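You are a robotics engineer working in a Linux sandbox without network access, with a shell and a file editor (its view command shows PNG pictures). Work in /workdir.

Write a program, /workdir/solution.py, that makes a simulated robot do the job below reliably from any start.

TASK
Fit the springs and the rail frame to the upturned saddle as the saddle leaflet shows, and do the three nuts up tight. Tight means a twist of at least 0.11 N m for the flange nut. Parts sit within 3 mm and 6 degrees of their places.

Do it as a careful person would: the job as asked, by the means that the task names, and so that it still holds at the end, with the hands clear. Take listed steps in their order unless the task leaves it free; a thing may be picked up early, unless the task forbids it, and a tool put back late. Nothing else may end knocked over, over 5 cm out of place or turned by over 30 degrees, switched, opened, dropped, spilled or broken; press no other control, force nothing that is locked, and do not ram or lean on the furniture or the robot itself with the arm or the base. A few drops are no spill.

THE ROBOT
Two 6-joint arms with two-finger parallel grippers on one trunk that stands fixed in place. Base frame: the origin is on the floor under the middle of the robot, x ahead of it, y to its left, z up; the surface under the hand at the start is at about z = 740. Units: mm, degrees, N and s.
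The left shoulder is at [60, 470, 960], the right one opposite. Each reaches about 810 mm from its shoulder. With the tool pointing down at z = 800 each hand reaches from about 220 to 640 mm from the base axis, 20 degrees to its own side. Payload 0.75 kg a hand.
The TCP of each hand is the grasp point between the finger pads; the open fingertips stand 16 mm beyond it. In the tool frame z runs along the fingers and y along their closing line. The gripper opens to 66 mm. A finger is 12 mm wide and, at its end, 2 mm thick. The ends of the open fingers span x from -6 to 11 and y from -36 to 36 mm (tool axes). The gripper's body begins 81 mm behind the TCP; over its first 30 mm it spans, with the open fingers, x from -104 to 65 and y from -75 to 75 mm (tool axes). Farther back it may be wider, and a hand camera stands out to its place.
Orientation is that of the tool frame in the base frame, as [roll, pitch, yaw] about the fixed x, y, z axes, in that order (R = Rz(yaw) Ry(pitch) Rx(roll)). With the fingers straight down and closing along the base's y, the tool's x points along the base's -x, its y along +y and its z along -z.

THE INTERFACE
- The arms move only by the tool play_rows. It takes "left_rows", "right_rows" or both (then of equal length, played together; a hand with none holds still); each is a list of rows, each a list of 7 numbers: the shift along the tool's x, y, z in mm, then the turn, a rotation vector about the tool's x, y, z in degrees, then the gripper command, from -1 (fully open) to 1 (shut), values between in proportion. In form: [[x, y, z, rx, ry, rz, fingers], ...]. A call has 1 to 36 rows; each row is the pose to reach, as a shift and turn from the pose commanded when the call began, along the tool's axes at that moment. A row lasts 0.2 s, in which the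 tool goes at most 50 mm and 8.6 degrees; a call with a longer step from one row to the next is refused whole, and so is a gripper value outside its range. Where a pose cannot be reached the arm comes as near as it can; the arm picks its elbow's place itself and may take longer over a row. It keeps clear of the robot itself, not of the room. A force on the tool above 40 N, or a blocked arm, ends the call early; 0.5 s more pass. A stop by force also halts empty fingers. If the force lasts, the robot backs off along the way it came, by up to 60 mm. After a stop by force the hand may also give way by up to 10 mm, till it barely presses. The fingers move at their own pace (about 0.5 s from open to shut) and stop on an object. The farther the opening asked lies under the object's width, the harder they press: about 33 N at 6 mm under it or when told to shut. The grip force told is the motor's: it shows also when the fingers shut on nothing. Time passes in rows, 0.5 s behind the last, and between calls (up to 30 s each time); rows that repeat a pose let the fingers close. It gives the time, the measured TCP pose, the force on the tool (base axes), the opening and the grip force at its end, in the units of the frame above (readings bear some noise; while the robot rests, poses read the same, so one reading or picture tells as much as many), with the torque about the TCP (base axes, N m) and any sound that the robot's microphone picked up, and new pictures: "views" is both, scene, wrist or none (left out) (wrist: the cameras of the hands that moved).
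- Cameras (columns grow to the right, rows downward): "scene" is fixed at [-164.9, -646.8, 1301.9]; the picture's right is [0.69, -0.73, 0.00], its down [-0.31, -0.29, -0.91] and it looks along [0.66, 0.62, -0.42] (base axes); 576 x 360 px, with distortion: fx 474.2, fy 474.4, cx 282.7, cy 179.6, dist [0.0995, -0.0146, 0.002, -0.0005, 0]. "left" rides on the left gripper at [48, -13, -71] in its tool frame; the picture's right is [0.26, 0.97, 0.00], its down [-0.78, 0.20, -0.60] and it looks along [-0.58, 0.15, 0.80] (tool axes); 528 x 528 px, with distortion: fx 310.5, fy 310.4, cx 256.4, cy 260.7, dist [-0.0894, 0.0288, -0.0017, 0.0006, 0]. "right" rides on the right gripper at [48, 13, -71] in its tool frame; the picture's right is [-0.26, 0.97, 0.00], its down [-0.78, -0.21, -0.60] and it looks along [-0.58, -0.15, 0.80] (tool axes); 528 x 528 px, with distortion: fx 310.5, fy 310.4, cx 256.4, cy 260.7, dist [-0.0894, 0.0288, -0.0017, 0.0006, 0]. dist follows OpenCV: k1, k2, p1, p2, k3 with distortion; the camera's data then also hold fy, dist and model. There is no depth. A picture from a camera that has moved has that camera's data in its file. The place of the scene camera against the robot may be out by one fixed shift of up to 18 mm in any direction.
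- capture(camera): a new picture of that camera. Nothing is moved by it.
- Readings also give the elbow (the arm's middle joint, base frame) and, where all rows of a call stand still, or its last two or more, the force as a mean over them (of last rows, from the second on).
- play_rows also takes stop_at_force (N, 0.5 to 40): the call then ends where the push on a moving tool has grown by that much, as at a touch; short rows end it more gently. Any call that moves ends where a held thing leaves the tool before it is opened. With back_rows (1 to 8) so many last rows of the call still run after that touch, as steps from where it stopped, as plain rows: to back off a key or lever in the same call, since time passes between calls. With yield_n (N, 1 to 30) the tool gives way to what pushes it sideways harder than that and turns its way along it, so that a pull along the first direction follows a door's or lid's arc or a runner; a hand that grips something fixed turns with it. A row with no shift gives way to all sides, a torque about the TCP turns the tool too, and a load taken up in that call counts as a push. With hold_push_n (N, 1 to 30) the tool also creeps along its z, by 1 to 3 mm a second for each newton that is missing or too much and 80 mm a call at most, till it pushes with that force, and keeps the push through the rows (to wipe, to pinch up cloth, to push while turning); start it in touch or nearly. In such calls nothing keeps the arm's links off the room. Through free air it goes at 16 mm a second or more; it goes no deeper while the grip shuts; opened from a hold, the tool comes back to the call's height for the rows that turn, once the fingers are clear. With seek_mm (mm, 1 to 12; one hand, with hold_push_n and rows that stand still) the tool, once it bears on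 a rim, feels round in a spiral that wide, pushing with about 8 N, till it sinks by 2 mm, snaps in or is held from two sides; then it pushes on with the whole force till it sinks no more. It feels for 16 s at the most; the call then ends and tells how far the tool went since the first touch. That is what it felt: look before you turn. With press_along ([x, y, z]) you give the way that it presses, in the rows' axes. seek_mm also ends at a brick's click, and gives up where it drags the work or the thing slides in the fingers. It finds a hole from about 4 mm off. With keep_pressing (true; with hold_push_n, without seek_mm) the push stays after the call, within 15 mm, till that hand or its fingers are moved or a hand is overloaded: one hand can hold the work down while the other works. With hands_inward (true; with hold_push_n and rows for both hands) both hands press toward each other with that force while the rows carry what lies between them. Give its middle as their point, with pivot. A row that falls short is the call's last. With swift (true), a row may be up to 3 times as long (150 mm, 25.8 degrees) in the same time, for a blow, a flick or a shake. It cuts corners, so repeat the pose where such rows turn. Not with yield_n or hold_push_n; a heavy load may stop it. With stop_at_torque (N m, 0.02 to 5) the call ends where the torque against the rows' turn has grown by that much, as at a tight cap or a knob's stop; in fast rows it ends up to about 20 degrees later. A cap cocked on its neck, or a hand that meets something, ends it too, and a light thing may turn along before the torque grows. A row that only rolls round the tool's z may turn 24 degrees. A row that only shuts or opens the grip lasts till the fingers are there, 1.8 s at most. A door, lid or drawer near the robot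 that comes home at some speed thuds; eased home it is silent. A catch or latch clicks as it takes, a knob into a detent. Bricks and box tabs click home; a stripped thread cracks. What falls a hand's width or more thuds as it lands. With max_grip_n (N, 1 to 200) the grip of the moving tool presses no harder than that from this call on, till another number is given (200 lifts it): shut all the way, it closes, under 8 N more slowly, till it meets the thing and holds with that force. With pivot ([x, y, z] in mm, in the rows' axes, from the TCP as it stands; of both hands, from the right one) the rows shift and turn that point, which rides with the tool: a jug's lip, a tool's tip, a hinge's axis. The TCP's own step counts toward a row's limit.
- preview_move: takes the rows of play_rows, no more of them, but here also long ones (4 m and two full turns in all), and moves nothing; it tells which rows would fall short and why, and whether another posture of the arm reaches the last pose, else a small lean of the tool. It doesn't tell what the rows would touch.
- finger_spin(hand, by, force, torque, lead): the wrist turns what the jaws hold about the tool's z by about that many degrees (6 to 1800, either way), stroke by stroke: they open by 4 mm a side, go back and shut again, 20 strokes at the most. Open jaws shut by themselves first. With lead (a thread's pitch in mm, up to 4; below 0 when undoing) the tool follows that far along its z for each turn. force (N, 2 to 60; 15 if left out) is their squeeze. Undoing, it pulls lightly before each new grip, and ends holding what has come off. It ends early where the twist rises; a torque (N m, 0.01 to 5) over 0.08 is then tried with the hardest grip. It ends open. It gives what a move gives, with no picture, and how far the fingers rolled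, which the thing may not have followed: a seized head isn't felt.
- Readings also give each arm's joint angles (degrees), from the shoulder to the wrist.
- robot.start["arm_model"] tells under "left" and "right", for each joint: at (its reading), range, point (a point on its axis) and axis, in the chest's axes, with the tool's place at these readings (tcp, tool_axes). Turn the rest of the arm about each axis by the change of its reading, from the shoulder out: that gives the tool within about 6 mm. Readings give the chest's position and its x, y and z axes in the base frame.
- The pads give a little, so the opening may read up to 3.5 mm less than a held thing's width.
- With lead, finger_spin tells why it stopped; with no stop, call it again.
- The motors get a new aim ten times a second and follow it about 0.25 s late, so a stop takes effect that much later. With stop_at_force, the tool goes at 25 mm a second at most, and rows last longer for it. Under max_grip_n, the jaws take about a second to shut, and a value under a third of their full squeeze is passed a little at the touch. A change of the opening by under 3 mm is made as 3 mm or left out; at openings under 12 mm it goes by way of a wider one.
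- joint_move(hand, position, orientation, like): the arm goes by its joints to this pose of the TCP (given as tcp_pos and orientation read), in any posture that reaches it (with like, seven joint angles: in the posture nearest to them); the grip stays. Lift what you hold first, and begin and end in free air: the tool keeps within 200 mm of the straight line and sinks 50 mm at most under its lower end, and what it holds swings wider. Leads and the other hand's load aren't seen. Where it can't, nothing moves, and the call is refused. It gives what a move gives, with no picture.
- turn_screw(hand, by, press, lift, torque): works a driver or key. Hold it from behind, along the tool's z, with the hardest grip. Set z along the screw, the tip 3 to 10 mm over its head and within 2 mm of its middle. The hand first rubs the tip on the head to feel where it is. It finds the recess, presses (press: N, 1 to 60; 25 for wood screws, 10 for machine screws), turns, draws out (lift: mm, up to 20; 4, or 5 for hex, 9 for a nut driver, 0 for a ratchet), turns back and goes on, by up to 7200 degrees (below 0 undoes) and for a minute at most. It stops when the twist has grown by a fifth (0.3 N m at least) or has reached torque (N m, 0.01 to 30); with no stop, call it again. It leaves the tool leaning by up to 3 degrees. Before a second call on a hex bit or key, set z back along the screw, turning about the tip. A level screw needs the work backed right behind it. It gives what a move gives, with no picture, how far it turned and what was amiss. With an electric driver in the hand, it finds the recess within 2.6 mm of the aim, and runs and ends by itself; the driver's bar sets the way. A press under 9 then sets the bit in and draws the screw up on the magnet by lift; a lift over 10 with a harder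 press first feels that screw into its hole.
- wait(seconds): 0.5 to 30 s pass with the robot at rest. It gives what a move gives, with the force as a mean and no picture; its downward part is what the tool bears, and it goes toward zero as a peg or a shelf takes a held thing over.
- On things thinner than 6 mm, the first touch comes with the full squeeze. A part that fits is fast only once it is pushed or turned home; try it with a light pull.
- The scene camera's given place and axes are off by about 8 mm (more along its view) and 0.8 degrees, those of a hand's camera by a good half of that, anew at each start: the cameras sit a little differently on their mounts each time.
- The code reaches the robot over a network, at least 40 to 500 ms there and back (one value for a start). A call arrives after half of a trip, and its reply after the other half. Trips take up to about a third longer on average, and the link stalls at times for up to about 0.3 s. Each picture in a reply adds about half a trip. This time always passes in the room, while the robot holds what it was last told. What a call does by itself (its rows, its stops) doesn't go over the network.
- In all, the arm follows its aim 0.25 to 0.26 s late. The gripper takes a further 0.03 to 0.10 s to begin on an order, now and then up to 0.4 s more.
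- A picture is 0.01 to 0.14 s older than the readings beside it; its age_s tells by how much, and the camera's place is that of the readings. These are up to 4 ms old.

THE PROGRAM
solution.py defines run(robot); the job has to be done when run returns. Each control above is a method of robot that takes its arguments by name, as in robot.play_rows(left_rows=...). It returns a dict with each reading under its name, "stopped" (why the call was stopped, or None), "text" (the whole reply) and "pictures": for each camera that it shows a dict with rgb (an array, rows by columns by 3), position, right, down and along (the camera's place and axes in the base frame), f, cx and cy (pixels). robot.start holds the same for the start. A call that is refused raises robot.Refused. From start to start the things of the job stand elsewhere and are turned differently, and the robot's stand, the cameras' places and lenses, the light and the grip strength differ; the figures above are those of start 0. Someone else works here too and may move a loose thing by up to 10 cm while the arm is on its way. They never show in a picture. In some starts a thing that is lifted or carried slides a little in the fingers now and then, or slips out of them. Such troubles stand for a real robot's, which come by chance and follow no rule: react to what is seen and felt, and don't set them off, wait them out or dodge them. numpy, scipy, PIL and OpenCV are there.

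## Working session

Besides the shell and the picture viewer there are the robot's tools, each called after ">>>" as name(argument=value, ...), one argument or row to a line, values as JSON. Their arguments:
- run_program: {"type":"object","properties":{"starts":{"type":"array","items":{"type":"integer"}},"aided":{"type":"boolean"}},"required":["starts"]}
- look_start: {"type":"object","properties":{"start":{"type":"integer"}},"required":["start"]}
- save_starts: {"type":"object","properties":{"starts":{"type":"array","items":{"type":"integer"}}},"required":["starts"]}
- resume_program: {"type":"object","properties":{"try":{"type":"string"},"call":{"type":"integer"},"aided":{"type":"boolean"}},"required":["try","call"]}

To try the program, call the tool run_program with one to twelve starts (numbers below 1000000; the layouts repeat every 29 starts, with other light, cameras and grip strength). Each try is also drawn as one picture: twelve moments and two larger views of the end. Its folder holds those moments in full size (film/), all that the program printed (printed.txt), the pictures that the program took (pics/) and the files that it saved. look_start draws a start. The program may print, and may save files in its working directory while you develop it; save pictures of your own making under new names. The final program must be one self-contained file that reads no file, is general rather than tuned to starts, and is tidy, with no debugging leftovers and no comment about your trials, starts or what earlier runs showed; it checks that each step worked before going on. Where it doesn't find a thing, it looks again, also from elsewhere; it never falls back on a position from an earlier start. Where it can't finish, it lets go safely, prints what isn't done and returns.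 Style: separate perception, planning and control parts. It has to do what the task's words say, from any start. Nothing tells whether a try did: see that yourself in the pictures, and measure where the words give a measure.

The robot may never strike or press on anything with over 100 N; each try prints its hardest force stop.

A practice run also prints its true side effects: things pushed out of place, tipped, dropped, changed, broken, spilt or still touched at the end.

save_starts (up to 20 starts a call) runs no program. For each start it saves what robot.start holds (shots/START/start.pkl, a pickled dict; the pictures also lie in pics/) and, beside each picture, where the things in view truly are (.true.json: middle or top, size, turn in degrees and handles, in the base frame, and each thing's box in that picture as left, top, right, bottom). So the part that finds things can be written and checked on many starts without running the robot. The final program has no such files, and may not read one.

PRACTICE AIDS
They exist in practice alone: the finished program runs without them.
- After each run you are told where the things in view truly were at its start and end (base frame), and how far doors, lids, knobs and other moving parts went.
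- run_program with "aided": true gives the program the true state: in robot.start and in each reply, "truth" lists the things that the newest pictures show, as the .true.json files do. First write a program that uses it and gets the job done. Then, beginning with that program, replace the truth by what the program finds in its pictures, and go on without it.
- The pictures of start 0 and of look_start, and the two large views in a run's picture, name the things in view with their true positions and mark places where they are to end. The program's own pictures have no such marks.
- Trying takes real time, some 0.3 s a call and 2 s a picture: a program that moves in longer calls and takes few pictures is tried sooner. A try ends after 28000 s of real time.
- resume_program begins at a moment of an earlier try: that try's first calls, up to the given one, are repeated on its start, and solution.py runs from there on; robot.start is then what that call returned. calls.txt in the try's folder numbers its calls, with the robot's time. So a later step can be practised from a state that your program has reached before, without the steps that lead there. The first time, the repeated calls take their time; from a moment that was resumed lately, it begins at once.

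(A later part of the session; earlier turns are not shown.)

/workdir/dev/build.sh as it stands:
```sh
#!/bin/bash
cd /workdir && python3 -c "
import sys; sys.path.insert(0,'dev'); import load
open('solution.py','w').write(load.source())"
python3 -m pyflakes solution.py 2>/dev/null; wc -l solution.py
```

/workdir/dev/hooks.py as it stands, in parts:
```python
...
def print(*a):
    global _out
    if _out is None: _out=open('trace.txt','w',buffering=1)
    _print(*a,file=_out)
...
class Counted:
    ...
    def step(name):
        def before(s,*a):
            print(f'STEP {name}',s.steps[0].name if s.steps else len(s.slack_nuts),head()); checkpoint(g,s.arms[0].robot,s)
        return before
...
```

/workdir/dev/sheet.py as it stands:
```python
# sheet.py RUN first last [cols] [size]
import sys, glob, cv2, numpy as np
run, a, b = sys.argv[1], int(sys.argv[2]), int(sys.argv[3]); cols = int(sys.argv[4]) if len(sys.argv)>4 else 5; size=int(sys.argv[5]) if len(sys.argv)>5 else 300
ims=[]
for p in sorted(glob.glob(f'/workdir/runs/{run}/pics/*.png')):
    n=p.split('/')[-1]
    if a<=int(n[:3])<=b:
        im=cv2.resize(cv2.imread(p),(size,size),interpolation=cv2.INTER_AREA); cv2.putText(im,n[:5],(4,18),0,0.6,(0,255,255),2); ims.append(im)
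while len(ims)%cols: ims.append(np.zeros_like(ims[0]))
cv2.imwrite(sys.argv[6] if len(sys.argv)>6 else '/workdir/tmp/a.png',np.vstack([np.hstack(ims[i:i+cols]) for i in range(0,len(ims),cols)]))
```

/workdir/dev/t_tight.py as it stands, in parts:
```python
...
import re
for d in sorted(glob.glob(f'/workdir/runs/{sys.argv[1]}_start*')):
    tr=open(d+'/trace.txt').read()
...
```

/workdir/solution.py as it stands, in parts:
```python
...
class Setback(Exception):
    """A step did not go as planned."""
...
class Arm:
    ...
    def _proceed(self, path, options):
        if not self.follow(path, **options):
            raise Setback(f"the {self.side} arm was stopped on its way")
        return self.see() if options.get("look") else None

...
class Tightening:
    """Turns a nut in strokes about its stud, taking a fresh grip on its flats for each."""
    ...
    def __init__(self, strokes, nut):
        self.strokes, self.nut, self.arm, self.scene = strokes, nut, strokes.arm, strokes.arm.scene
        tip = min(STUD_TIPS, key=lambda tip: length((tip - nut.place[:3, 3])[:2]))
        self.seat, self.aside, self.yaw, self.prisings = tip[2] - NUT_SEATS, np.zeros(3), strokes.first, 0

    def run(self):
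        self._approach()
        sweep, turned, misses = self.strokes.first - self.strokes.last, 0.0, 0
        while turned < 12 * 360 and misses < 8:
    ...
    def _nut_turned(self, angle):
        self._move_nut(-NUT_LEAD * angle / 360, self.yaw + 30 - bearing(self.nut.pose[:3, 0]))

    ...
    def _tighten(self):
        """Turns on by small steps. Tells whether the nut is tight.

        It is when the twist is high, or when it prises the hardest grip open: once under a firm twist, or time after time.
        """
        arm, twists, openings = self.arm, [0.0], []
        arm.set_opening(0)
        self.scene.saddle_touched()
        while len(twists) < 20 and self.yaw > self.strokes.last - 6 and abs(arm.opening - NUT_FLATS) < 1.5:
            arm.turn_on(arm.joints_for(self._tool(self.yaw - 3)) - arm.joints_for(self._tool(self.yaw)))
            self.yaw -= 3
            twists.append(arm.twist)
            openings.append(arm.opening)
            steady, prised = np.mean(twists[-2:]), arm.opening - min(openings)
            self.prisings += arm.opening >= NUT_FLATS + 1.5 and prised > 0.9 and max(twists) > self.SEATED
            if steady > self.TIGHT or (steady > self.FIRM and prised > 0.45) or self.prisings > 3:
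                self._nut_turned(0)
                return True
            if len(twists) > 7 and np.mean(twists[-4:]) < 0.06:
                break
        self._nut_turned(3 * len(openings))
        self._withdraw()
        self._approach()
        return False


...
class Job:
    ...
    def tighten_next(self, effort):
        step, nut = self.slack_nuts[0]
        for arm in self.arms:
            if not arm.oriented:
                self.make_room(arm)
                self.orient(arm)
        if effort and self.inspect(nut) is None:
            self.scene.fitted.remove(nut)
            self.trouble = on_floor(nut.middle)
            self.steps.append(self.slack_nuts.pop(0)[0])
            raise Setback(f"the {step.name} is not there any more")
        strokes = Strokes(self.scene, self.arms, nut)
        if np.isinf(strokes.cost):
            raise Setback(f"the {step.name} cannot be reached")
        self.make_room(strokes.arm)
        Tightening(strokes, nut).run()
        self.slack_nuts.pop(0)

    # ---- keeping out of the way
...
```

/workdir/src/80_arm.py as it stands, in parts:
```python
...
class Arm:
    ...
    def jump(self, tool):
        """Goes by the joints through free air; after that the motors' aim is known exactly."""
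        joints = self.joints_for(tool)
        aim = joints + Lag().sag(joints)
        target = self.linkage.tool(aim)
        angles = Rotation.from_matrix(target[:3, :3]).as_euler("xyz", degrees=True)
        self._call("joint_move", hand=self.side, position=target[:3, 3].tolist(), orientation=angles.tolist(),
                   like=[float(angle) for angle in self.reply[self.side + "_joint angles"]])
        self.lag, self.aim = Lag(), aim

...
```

View /workdir/tmp/a.png

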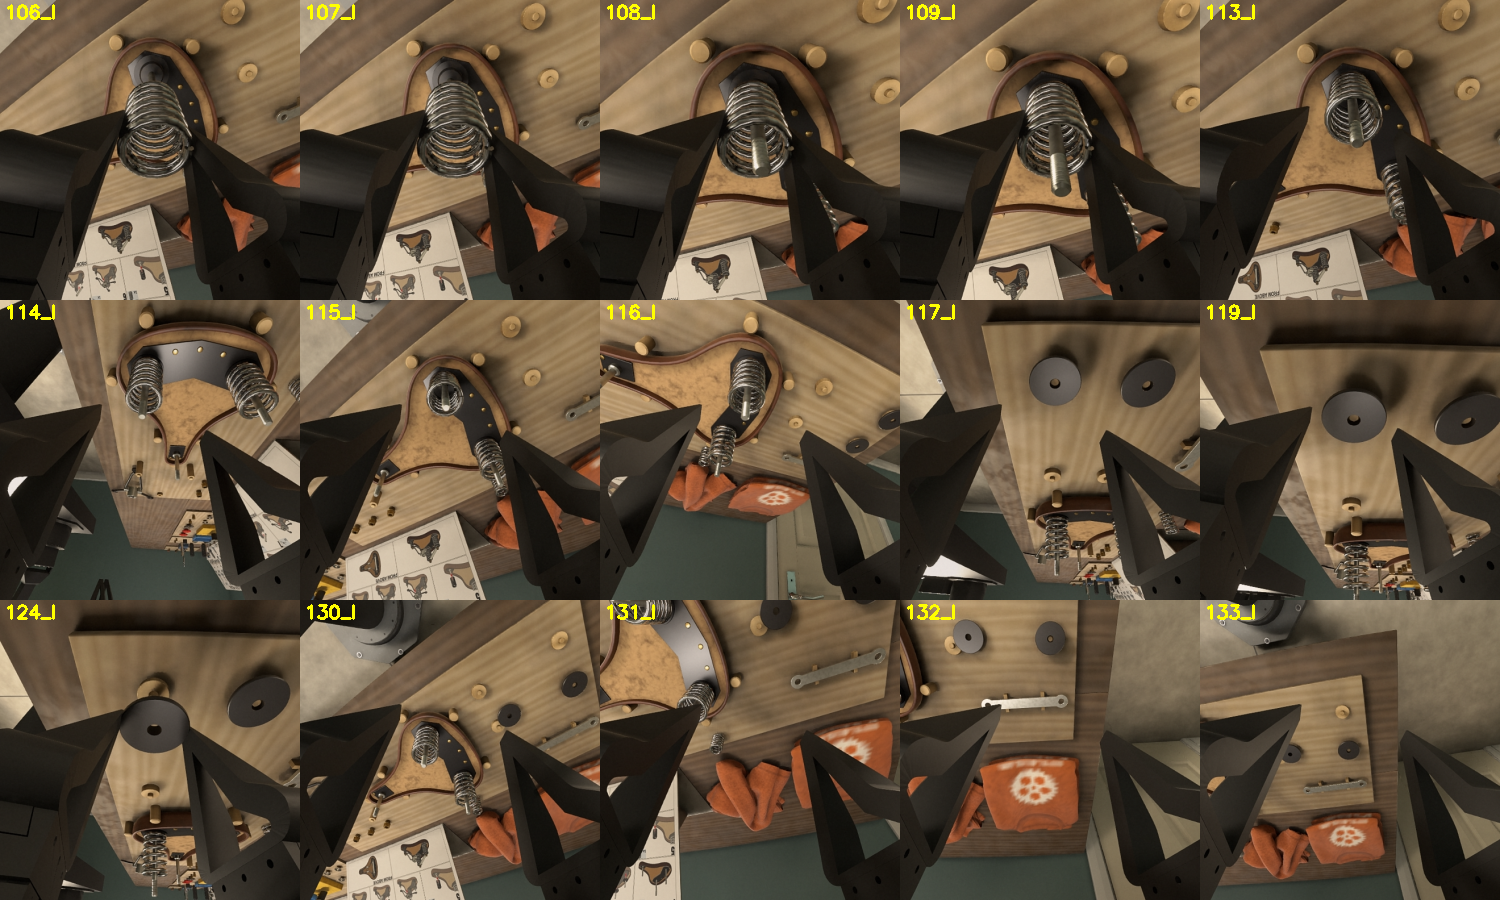

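View /workdir/tmp/b.png

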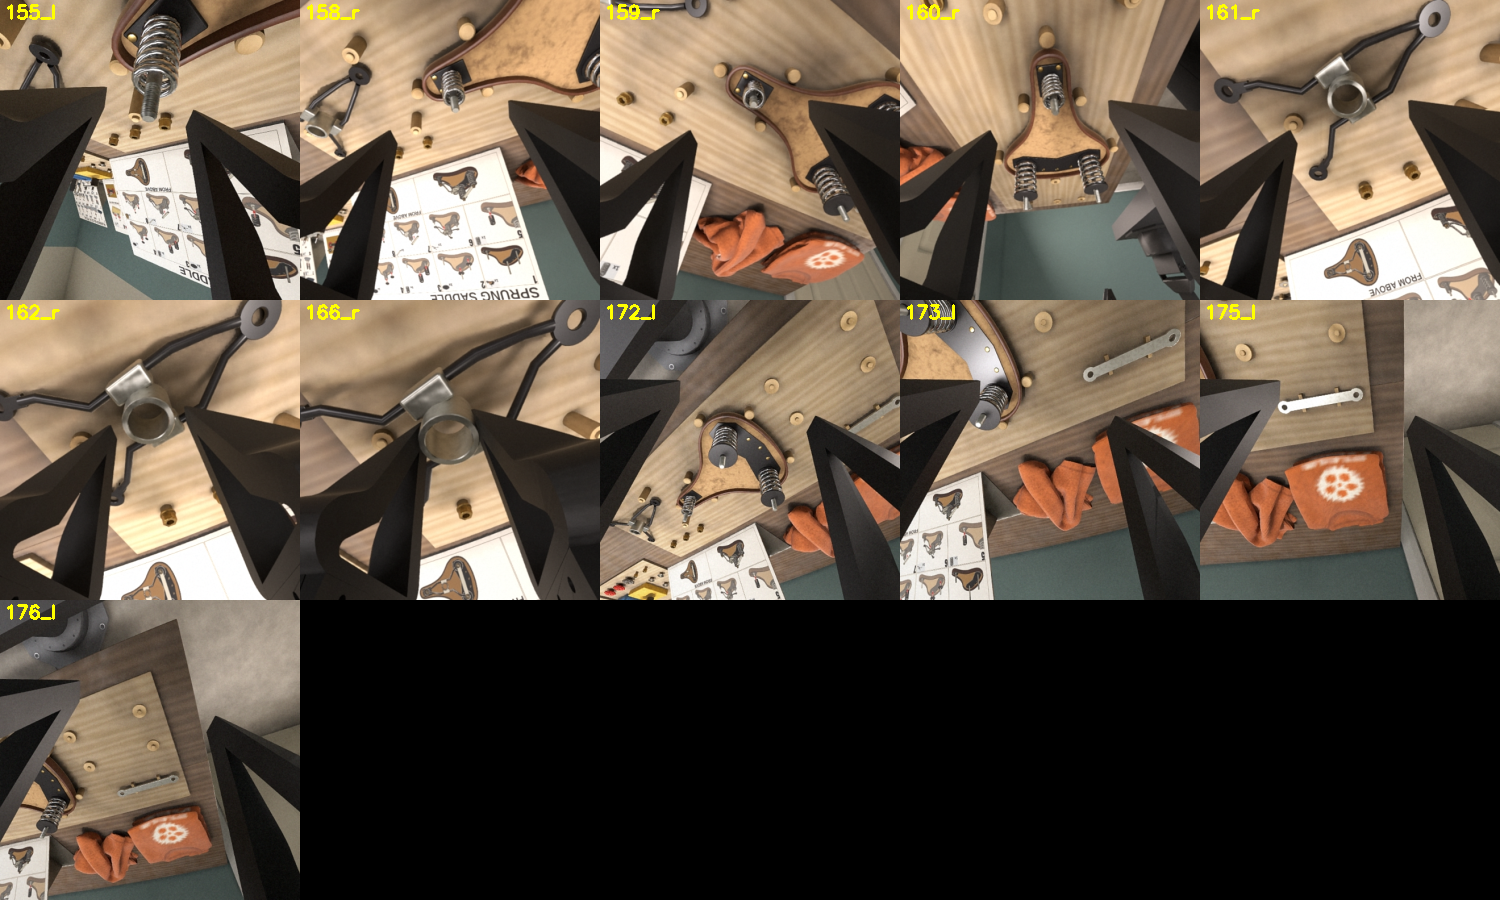

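View /workdir/tmp/c.png

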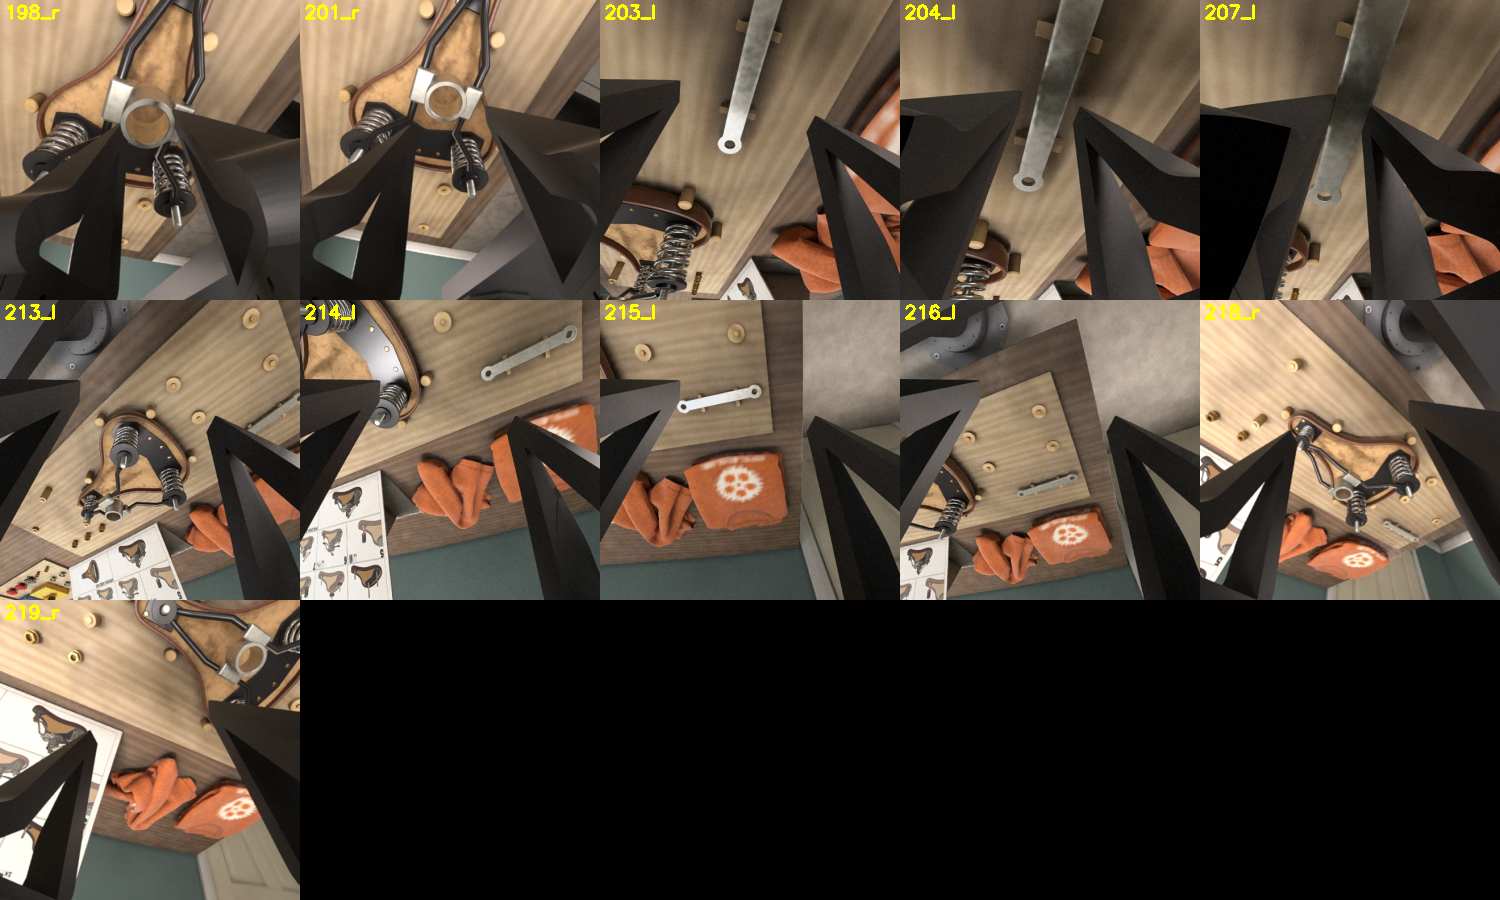

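```bash
cd /workdir && cat > dev/nutsheet.py <<'EOF'
# nutsheet.py RUN : the picture after each nut's tightening (long gap in the numbers), cropped
import sys, glob, cv2, numpy as np
rows=[]
for d in sorted(glob.glob(f'/workdir/runs/{sys.argv[1]}_start*')):
    ps=sorted(glob.glob(d+'/pics/*.png')); ns=[int(p.split('/')[-1][:3]) for p in ps]
    last={}
    jm=[int(l.split()[0]) for l in open(d+'/calls.txt') if 'joint_move' in l]
    gaps=sorted([(ns[i]-ns[i-1],i) for i in range(1,len(ns)) if ns[i]>ns[-1]-135],reverse=True)
    pick=sorted([i for g,i in gaps if i!=len(ns)-1][:2]+[len(ns)-1])
    for i in pick:
        im=cv2.imread(ps[i])[60:360,110:410].copy(); im=cv2.resize(im,(250,250),interpolation=cv2.INTER_AREA)
        cv2.putText(im,d[-3:]+' '+ps[i].split('/')[-1][:5],(4,18),0,0.55,(0,255,255),2); rows.append(im)
while len(rows)%6: rows.append(np.zeros_like(rows[0]))
cv2.imwrite('/workdir/tmp/a.png',np.vstack([np.hstack(rows[i:i+6]) for i in range(0,len(rows),6)]))
EOF
python3 dev/nutsheet.py 034; ls runs/034_start247/pics | grep png | sed 's/.png//;s/_left/L/;s/_right/R/;s/_scene/S/' | tr '\n' ' ' | tail -c 620
```

```text
131L 132L 135L 136L 138L 143L 145L 147L 148L 149L 150L 151L 152L 153L 155L 158L 159L 160L 161L 164R 165R 170R 173R 174R 175R 176R 177R 180R 183L 184L 187L 190L 191L 192L 193L 196L 198R 200R 204R 206R 207R 210R 213L 214L 218L 220L 222L 223L 224L 225L 226L 227L 230L 232R 233R 239R 241R 242R 243R 244R 247R 248R 250R 256L 257L 258L 259L 260R 262R 263R 264R 265R 266R 267R 268R 269R 270R 272R 273R 276R 278R 279R 280R 281R 284R 288L 293L 302L 307L 309L 317L 323L 326L 332L 336L 339L 341L 347L 357L 359L 362L 364L 366L 369L 371L 373L 375L 377L 380L 382L 388L 401L 404R 407R 411R 413R 416R 418R 420R 422R 424R 426R 433R 443R 
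```

View /workdir/tmp/a.png

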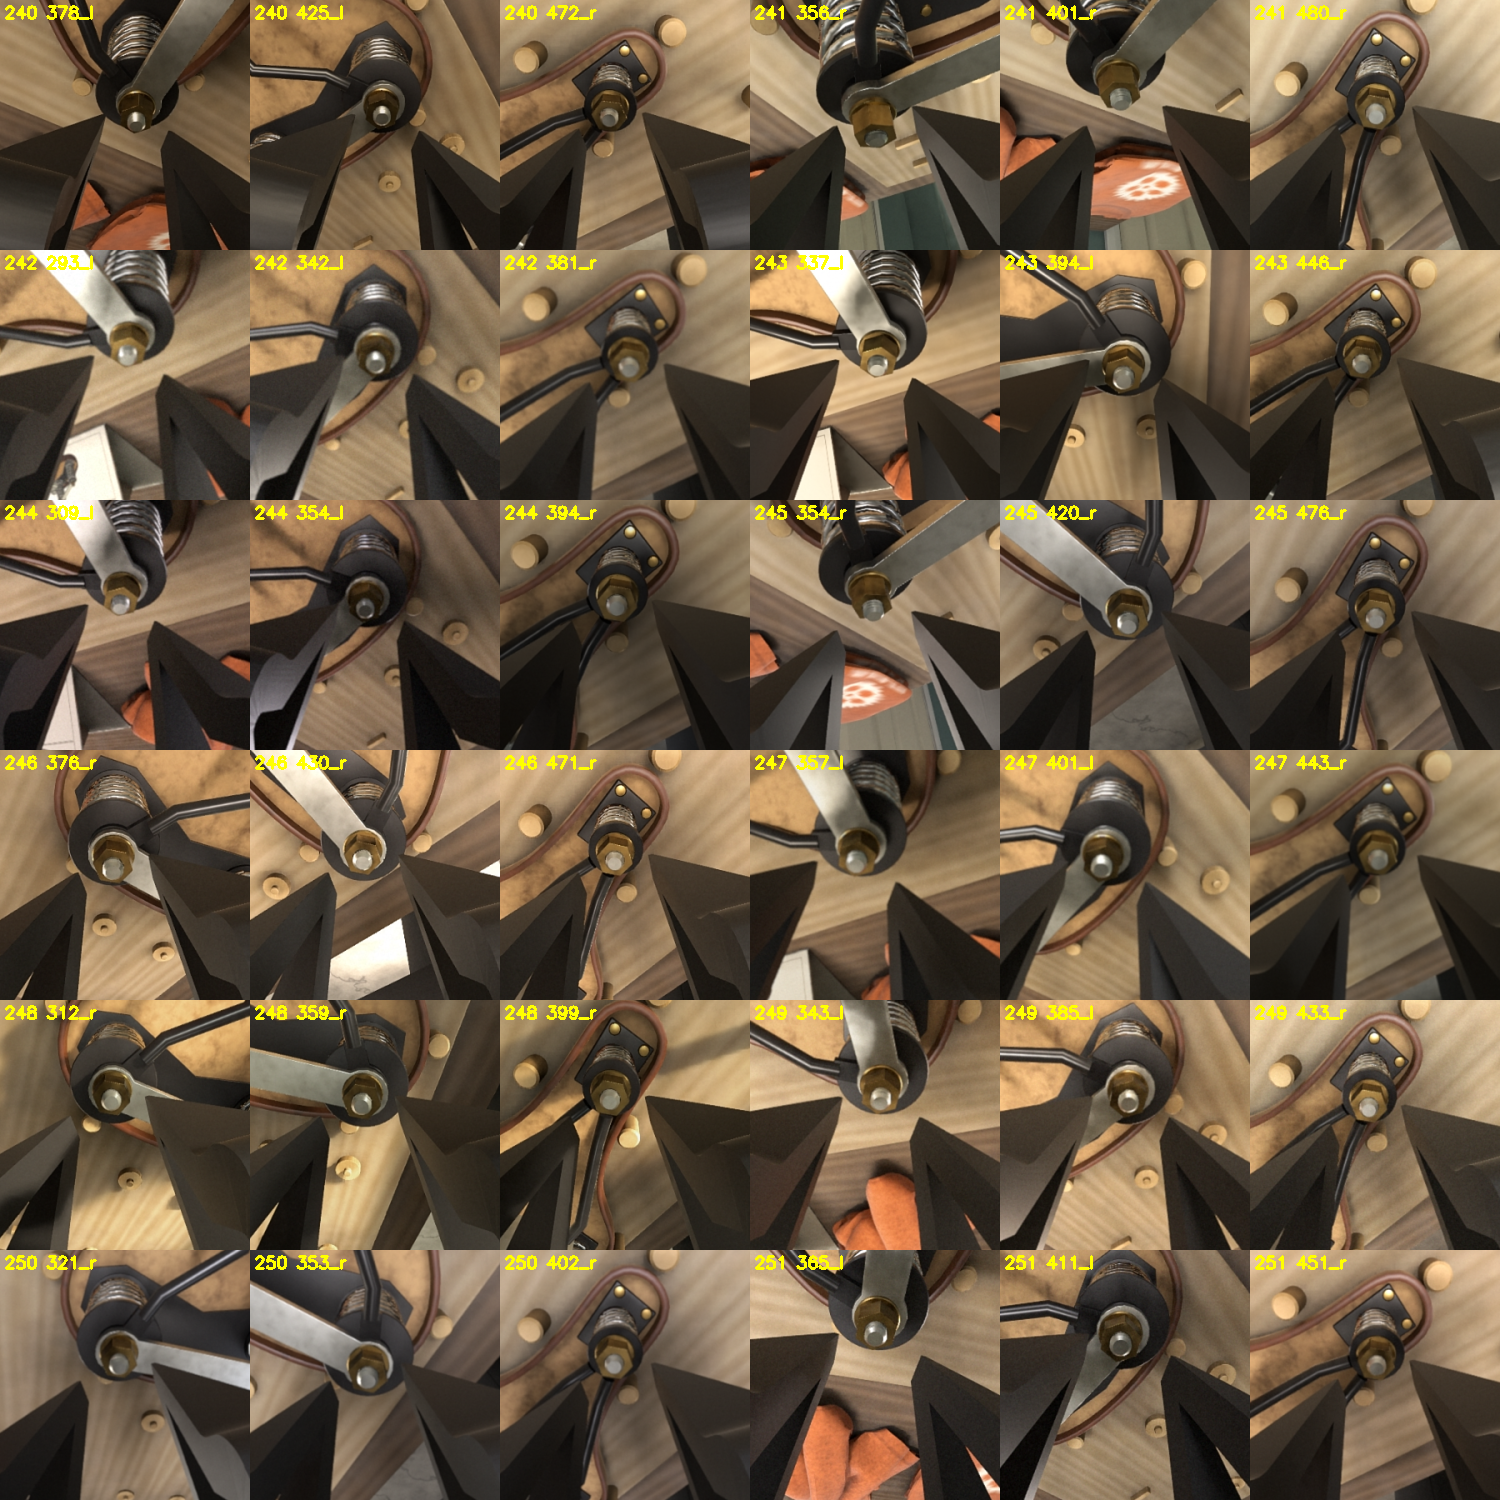

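```bash
cd /workdir && python3 dev/sheet.py 034_start247 247 284 6 250 tmp/a.png; sed -n '/def turn_on/,$p' src/80_arm.py; grep -h "left the tool" -r runs/033_start227/trace.txt | head -2 | cut -c1-400; grep -n "wrap\|Tightening\|_tighten" dev/hooks.py
```

```text
    def turn_on(self, change):
        """Moves the joints' aim on by a change, whatever holds them back."""
        return self._play([self.aim + change] * 2)

    def set_opening(self, opening):
        self.grip = grip_for(opening)
        self._play([self.aim])

    # ---- seeing

    def picture(self):
        """The picture of the last reply, at the pose that the readings suggest."""
        picture = Picture(self.reply["pictures"][self.side])
        if self.opening > 60 and self.held is None and len(self.finger_views) < 6:
            self.finger_views.append((copy.copy(picture), self.opening))
            self.mount = fit_mount(self.side, self.finger_views)
        picture.pose = self.errors.camera(self.joints)
        picture.free = free_of_fingers(picture, self.mount, self.opening)
        return picture

    def see(self):
        """The picture of the last reply, placed by what it shows of the board."""
        picture, errors = self.picture(), self.errors
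        fit = self.scene.locate_camera(picture, errors.spread(self.joints), self._held_before)
        if fit.count > 150 and fit.share < 0.36:
            errors = errors.doubting_base(10, 3)
            fit = self.scene.locate_camera(picture, errors.spread(self.joints), self._held_before)
            if fit.share < 0.45:
                self.oriented = False
                raise Setback("the board is not where it was")
        if fit.share >= 0.36 and fit.support > 25:
            self.errors, picture.pose = errors, fit.pose
            errors.learn(self.joints, fit)
            self.scene.follow_saddle(fit)
        self.scene.judge_wood(picture, self.wood)
        self.wood = picture.wood
        return picture

    def _held_before(self, camera):
        return [self.held.at(camera @ inverse(self.mount) @ self.hold)] if self.held else []

    def look(self, place=True):
        self._play([self.aim], views="wrist")
        return self.see() if place else None

    def find_board(self):
        """Looks for the saddle in the last picture, with no knowledge of where the board is."""
        picture, best = self.picture(), None
        picture.pose = self.linkage.tool(self.joints) @ self.mount
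        for _, saddle in saddle_guesses(picture):
            errors = ArmErrors(self.linkage, self.mount, self.scene.saddle.pose @ inverse(saddle)).doubting_base(10, 5)
            picture.pose = errors.camera(self.joints)
            fit = self.scene.locate_camera(picture, errors.spread(self.joints))
            if fit.share > 0.52 and fit.support > (best[0].support if best else 160):
                best = fit, errors
        if best:
            self.errors, self.oriented = best[1], True
            self.errors.learn(self.joints, best[0])


   c139 TEXT {} stopped in row 7 (left hand): the held thing left the tool; the commanded pose is now the measured one |  []
45:def wrap(cls,name,before=None,after=None):
54:    Arm,Job,H,T=g['Arm'],g['Job'],g['Handling'],g['Tightening']; st={}; tb,inv=g['twist_between'],g['inverse']
59:    wrap(Arm,'follow',after=followed)
60:    wrap(Arm,'turn_on',after=lambda s,r,c: print(f"  turn_on {head()} tw {s.twist:.2f} op {s.opening} yaw {g['bearing'](-s.tool[:3,0]):.1f} F {f(s.reply[s.side+'_force'],0)}"))
61:    wrap(Arm,'set_opening',after=lambda s,r,o: print(f"  set_opening {o} {head()} -> {s.opening} gf {s.reply[s.side+'_grasp_force']}"))
62:    wrap(Arm,'jump',after=lambda s,r,o: print(f"  jump {s.side[0]} {head()} tip {f(s.tip)} err {f(tb(o,s.tool))}"))
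63:    wrap(g['Scene'],'locate_camera',after=lambda s,r,*a,**k: st.update(fit=r))
69:    wrap(Arm,'see',after=seen)
79:    wrap(g['Scene'],'find_on_saddle',after=lambda s,r,p,q: print('  ON SADDLE',p.kind.name,None if r is None else f(tb(p.pose,r))))
82:    wrap(g['Scene'],'_sight_parts',after=sighted)
86:    wrap(g['Scene'],'_add_loose',after=found)
91:    wrap(Job,'fit_next',before=step('fit')); wrap(Job,'tighten_next',before=step('tighten'))
92:    for n in ('survey','inspect','recover','stand_clear'): wrap(Job,n,before=lambda s,*a,n=n: print('JOB',n,head()))
96:    wrap(H,'__init__',after=planned)
100:    wrap(H,'_find_in_hand',after=held)
101:    for n in ("_align","_thread","_dip","_lower","_let_go","tip_out"): wrap(H,n,before=lambda s,*a,n=n: print(" ",n,[round(float(x),1) for x in a[:2]]))
102:    wrap(T,'__init__',after=lambda s,r,k,n: print(f'STROKES {k.arm.side} pitch {k.pitch} {k.first:.0f}..{k.last:.0f} cost {k.cost:.1f} nut {f(n.place[:3,3])}'))
103:    wrap(T,'_stroke',after=lambda s,r,*a: print(f'  STROKE whole {r} yaw {s.yaw:.0f} height {s._height:.2f} aside {f(s.aside[:2])}'))
104:    wrap(T,'_tighten',before=lambda s: print('  TIGHTEN'),after=lambda s,r: print('  TIGHT',r))
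```

View /workdir/tmp/a.png

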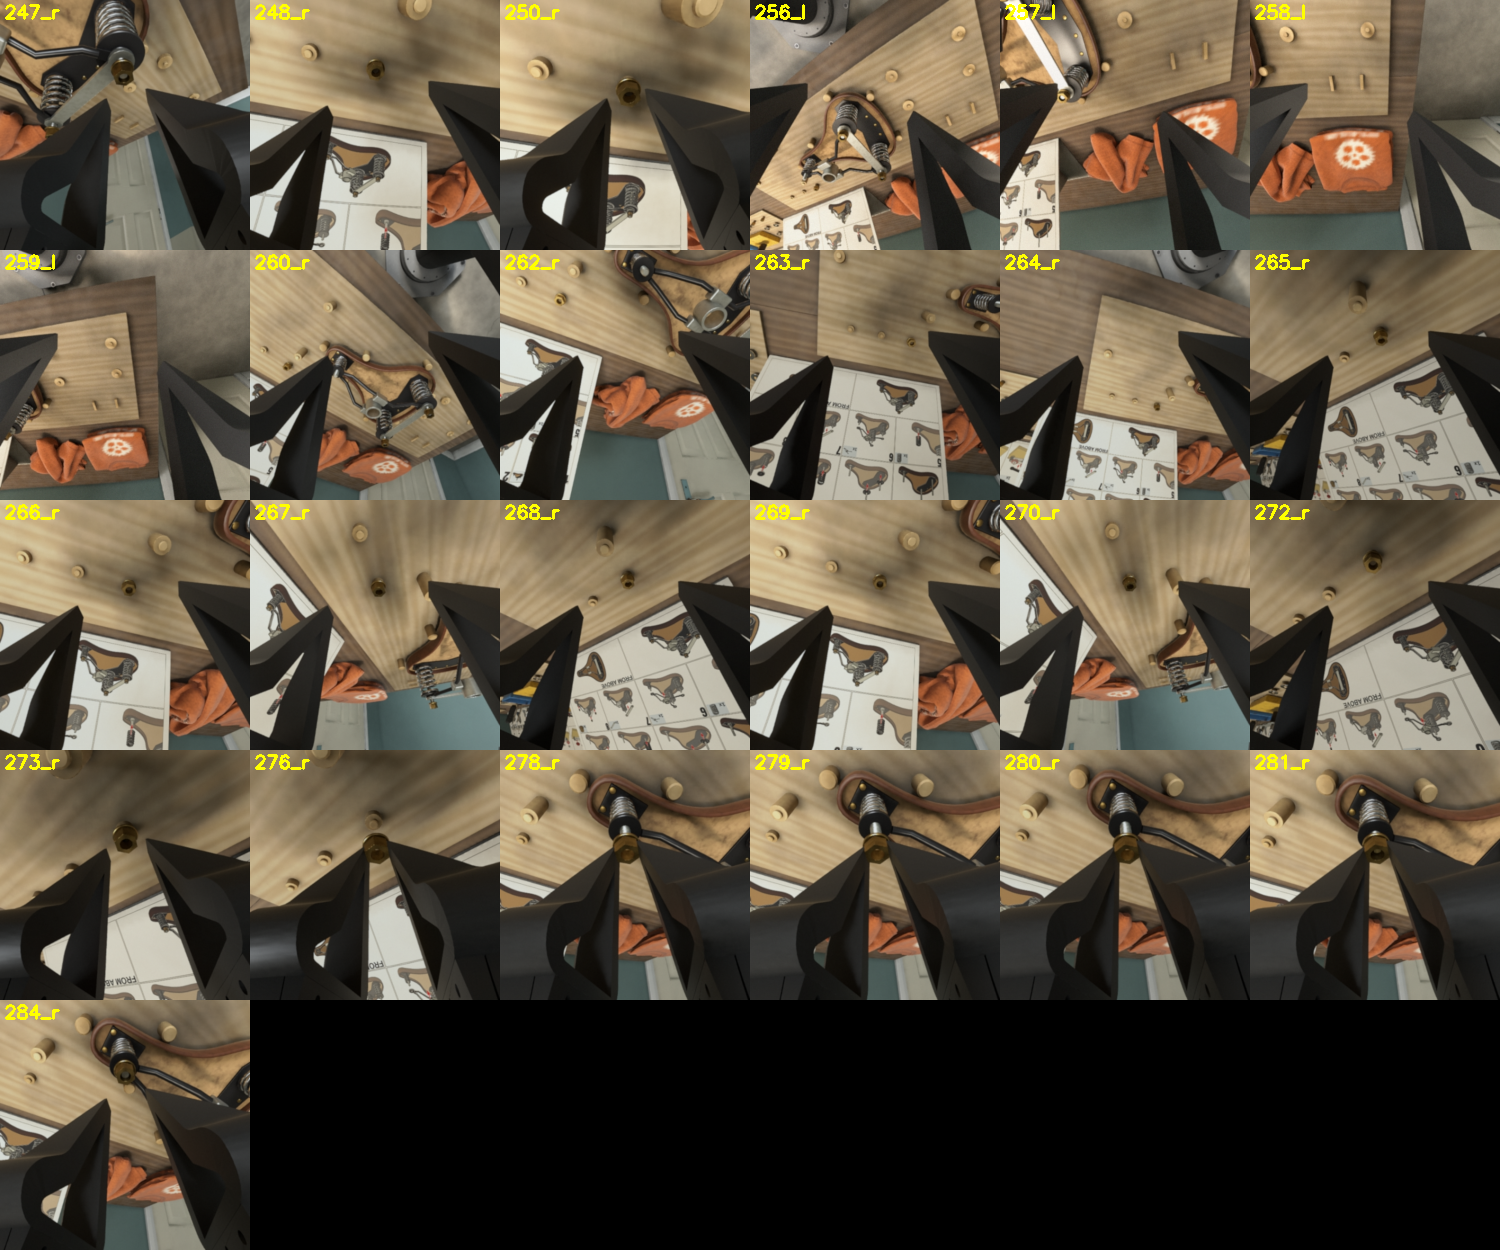

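```bash
cd /workdir && python3 - <<'EOF'
def sub(f,a,b):
    p=f'src/{f}.py'; s=open(p).read(); assert s.count(a)==1,(f,a,s.count(a)); open(p,'w').write(s.replace(a,b))
sub('87_nuts','''strokes.first, 0

    def run(self):
''','''strokes.first, 0
        self.twist = 0.0        # the highest reading of the last turns

    def run(self):
''')
sub('87_nuts','''                self._nut_turned(0)
                return True
''','''                self._nut_turned(0)
                self.twist = max(twists)
                return True
''')
sub('90_job','''        Tightening(strokes, nut).run()
        self.slack_nuts.pop(0)
''','''        tightening = Tightening(strokes, nut)
        tightening.run()
        self.slack_nuts.pop(0)
        print(f"The {step.name} is tight: the twist reads {tightening.twist:.2f} N m.")
''')
sub('80_arm','''            raise Setback(f"the {self.side} arm was stopped on its way")
''','''            raise Setback(f"the {self.side} arm was stopped on its way ({self.reply['stopped'] or 'out of reach'})")
''')
EOF
dev/build.sh && python3 dev/unused.py && diff old/solution_034.py solution.py; python3 -c "import solution; print('ok')"; cp solution.py old/solution_035.py
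```

```text
2651 solution.py
unused arg strike eye 224
longest line 131
print( 2417 print(f"Setback: {setback}.")
print( 2596 print(f"The {step.name} is tight: the twist reads {tightening.twist:.2f} N m.")
print( 2644 print(f"Setback: {setback}.")
print( 2651 print("Not done: " + "; ".join(undone) + "." if undone else "The saddle is assembled and its three nuts are tight.")
1933c1933
<             raise Setback(f"the {self.side} arm was stopped on its way")
---
>             raise Setback(f"the {self.side} arm was stopped on its way ({self.reply['stopped'] or 'out of reach'})")
2246a2247
>         self.twist = 0.0        # the highest reading of the last turns
2368a2370
>                 self.twist = max(twists)
2591c2593,2594
<         Tightening(strokes, nut).run()
---
>         tightening = Tightening(strokes, nut)
>         tightening.run()
2592a2596
>         print(f"The {step.name} is tight: the twist reads {tightening.twist:.2f} N m.")
ok
```

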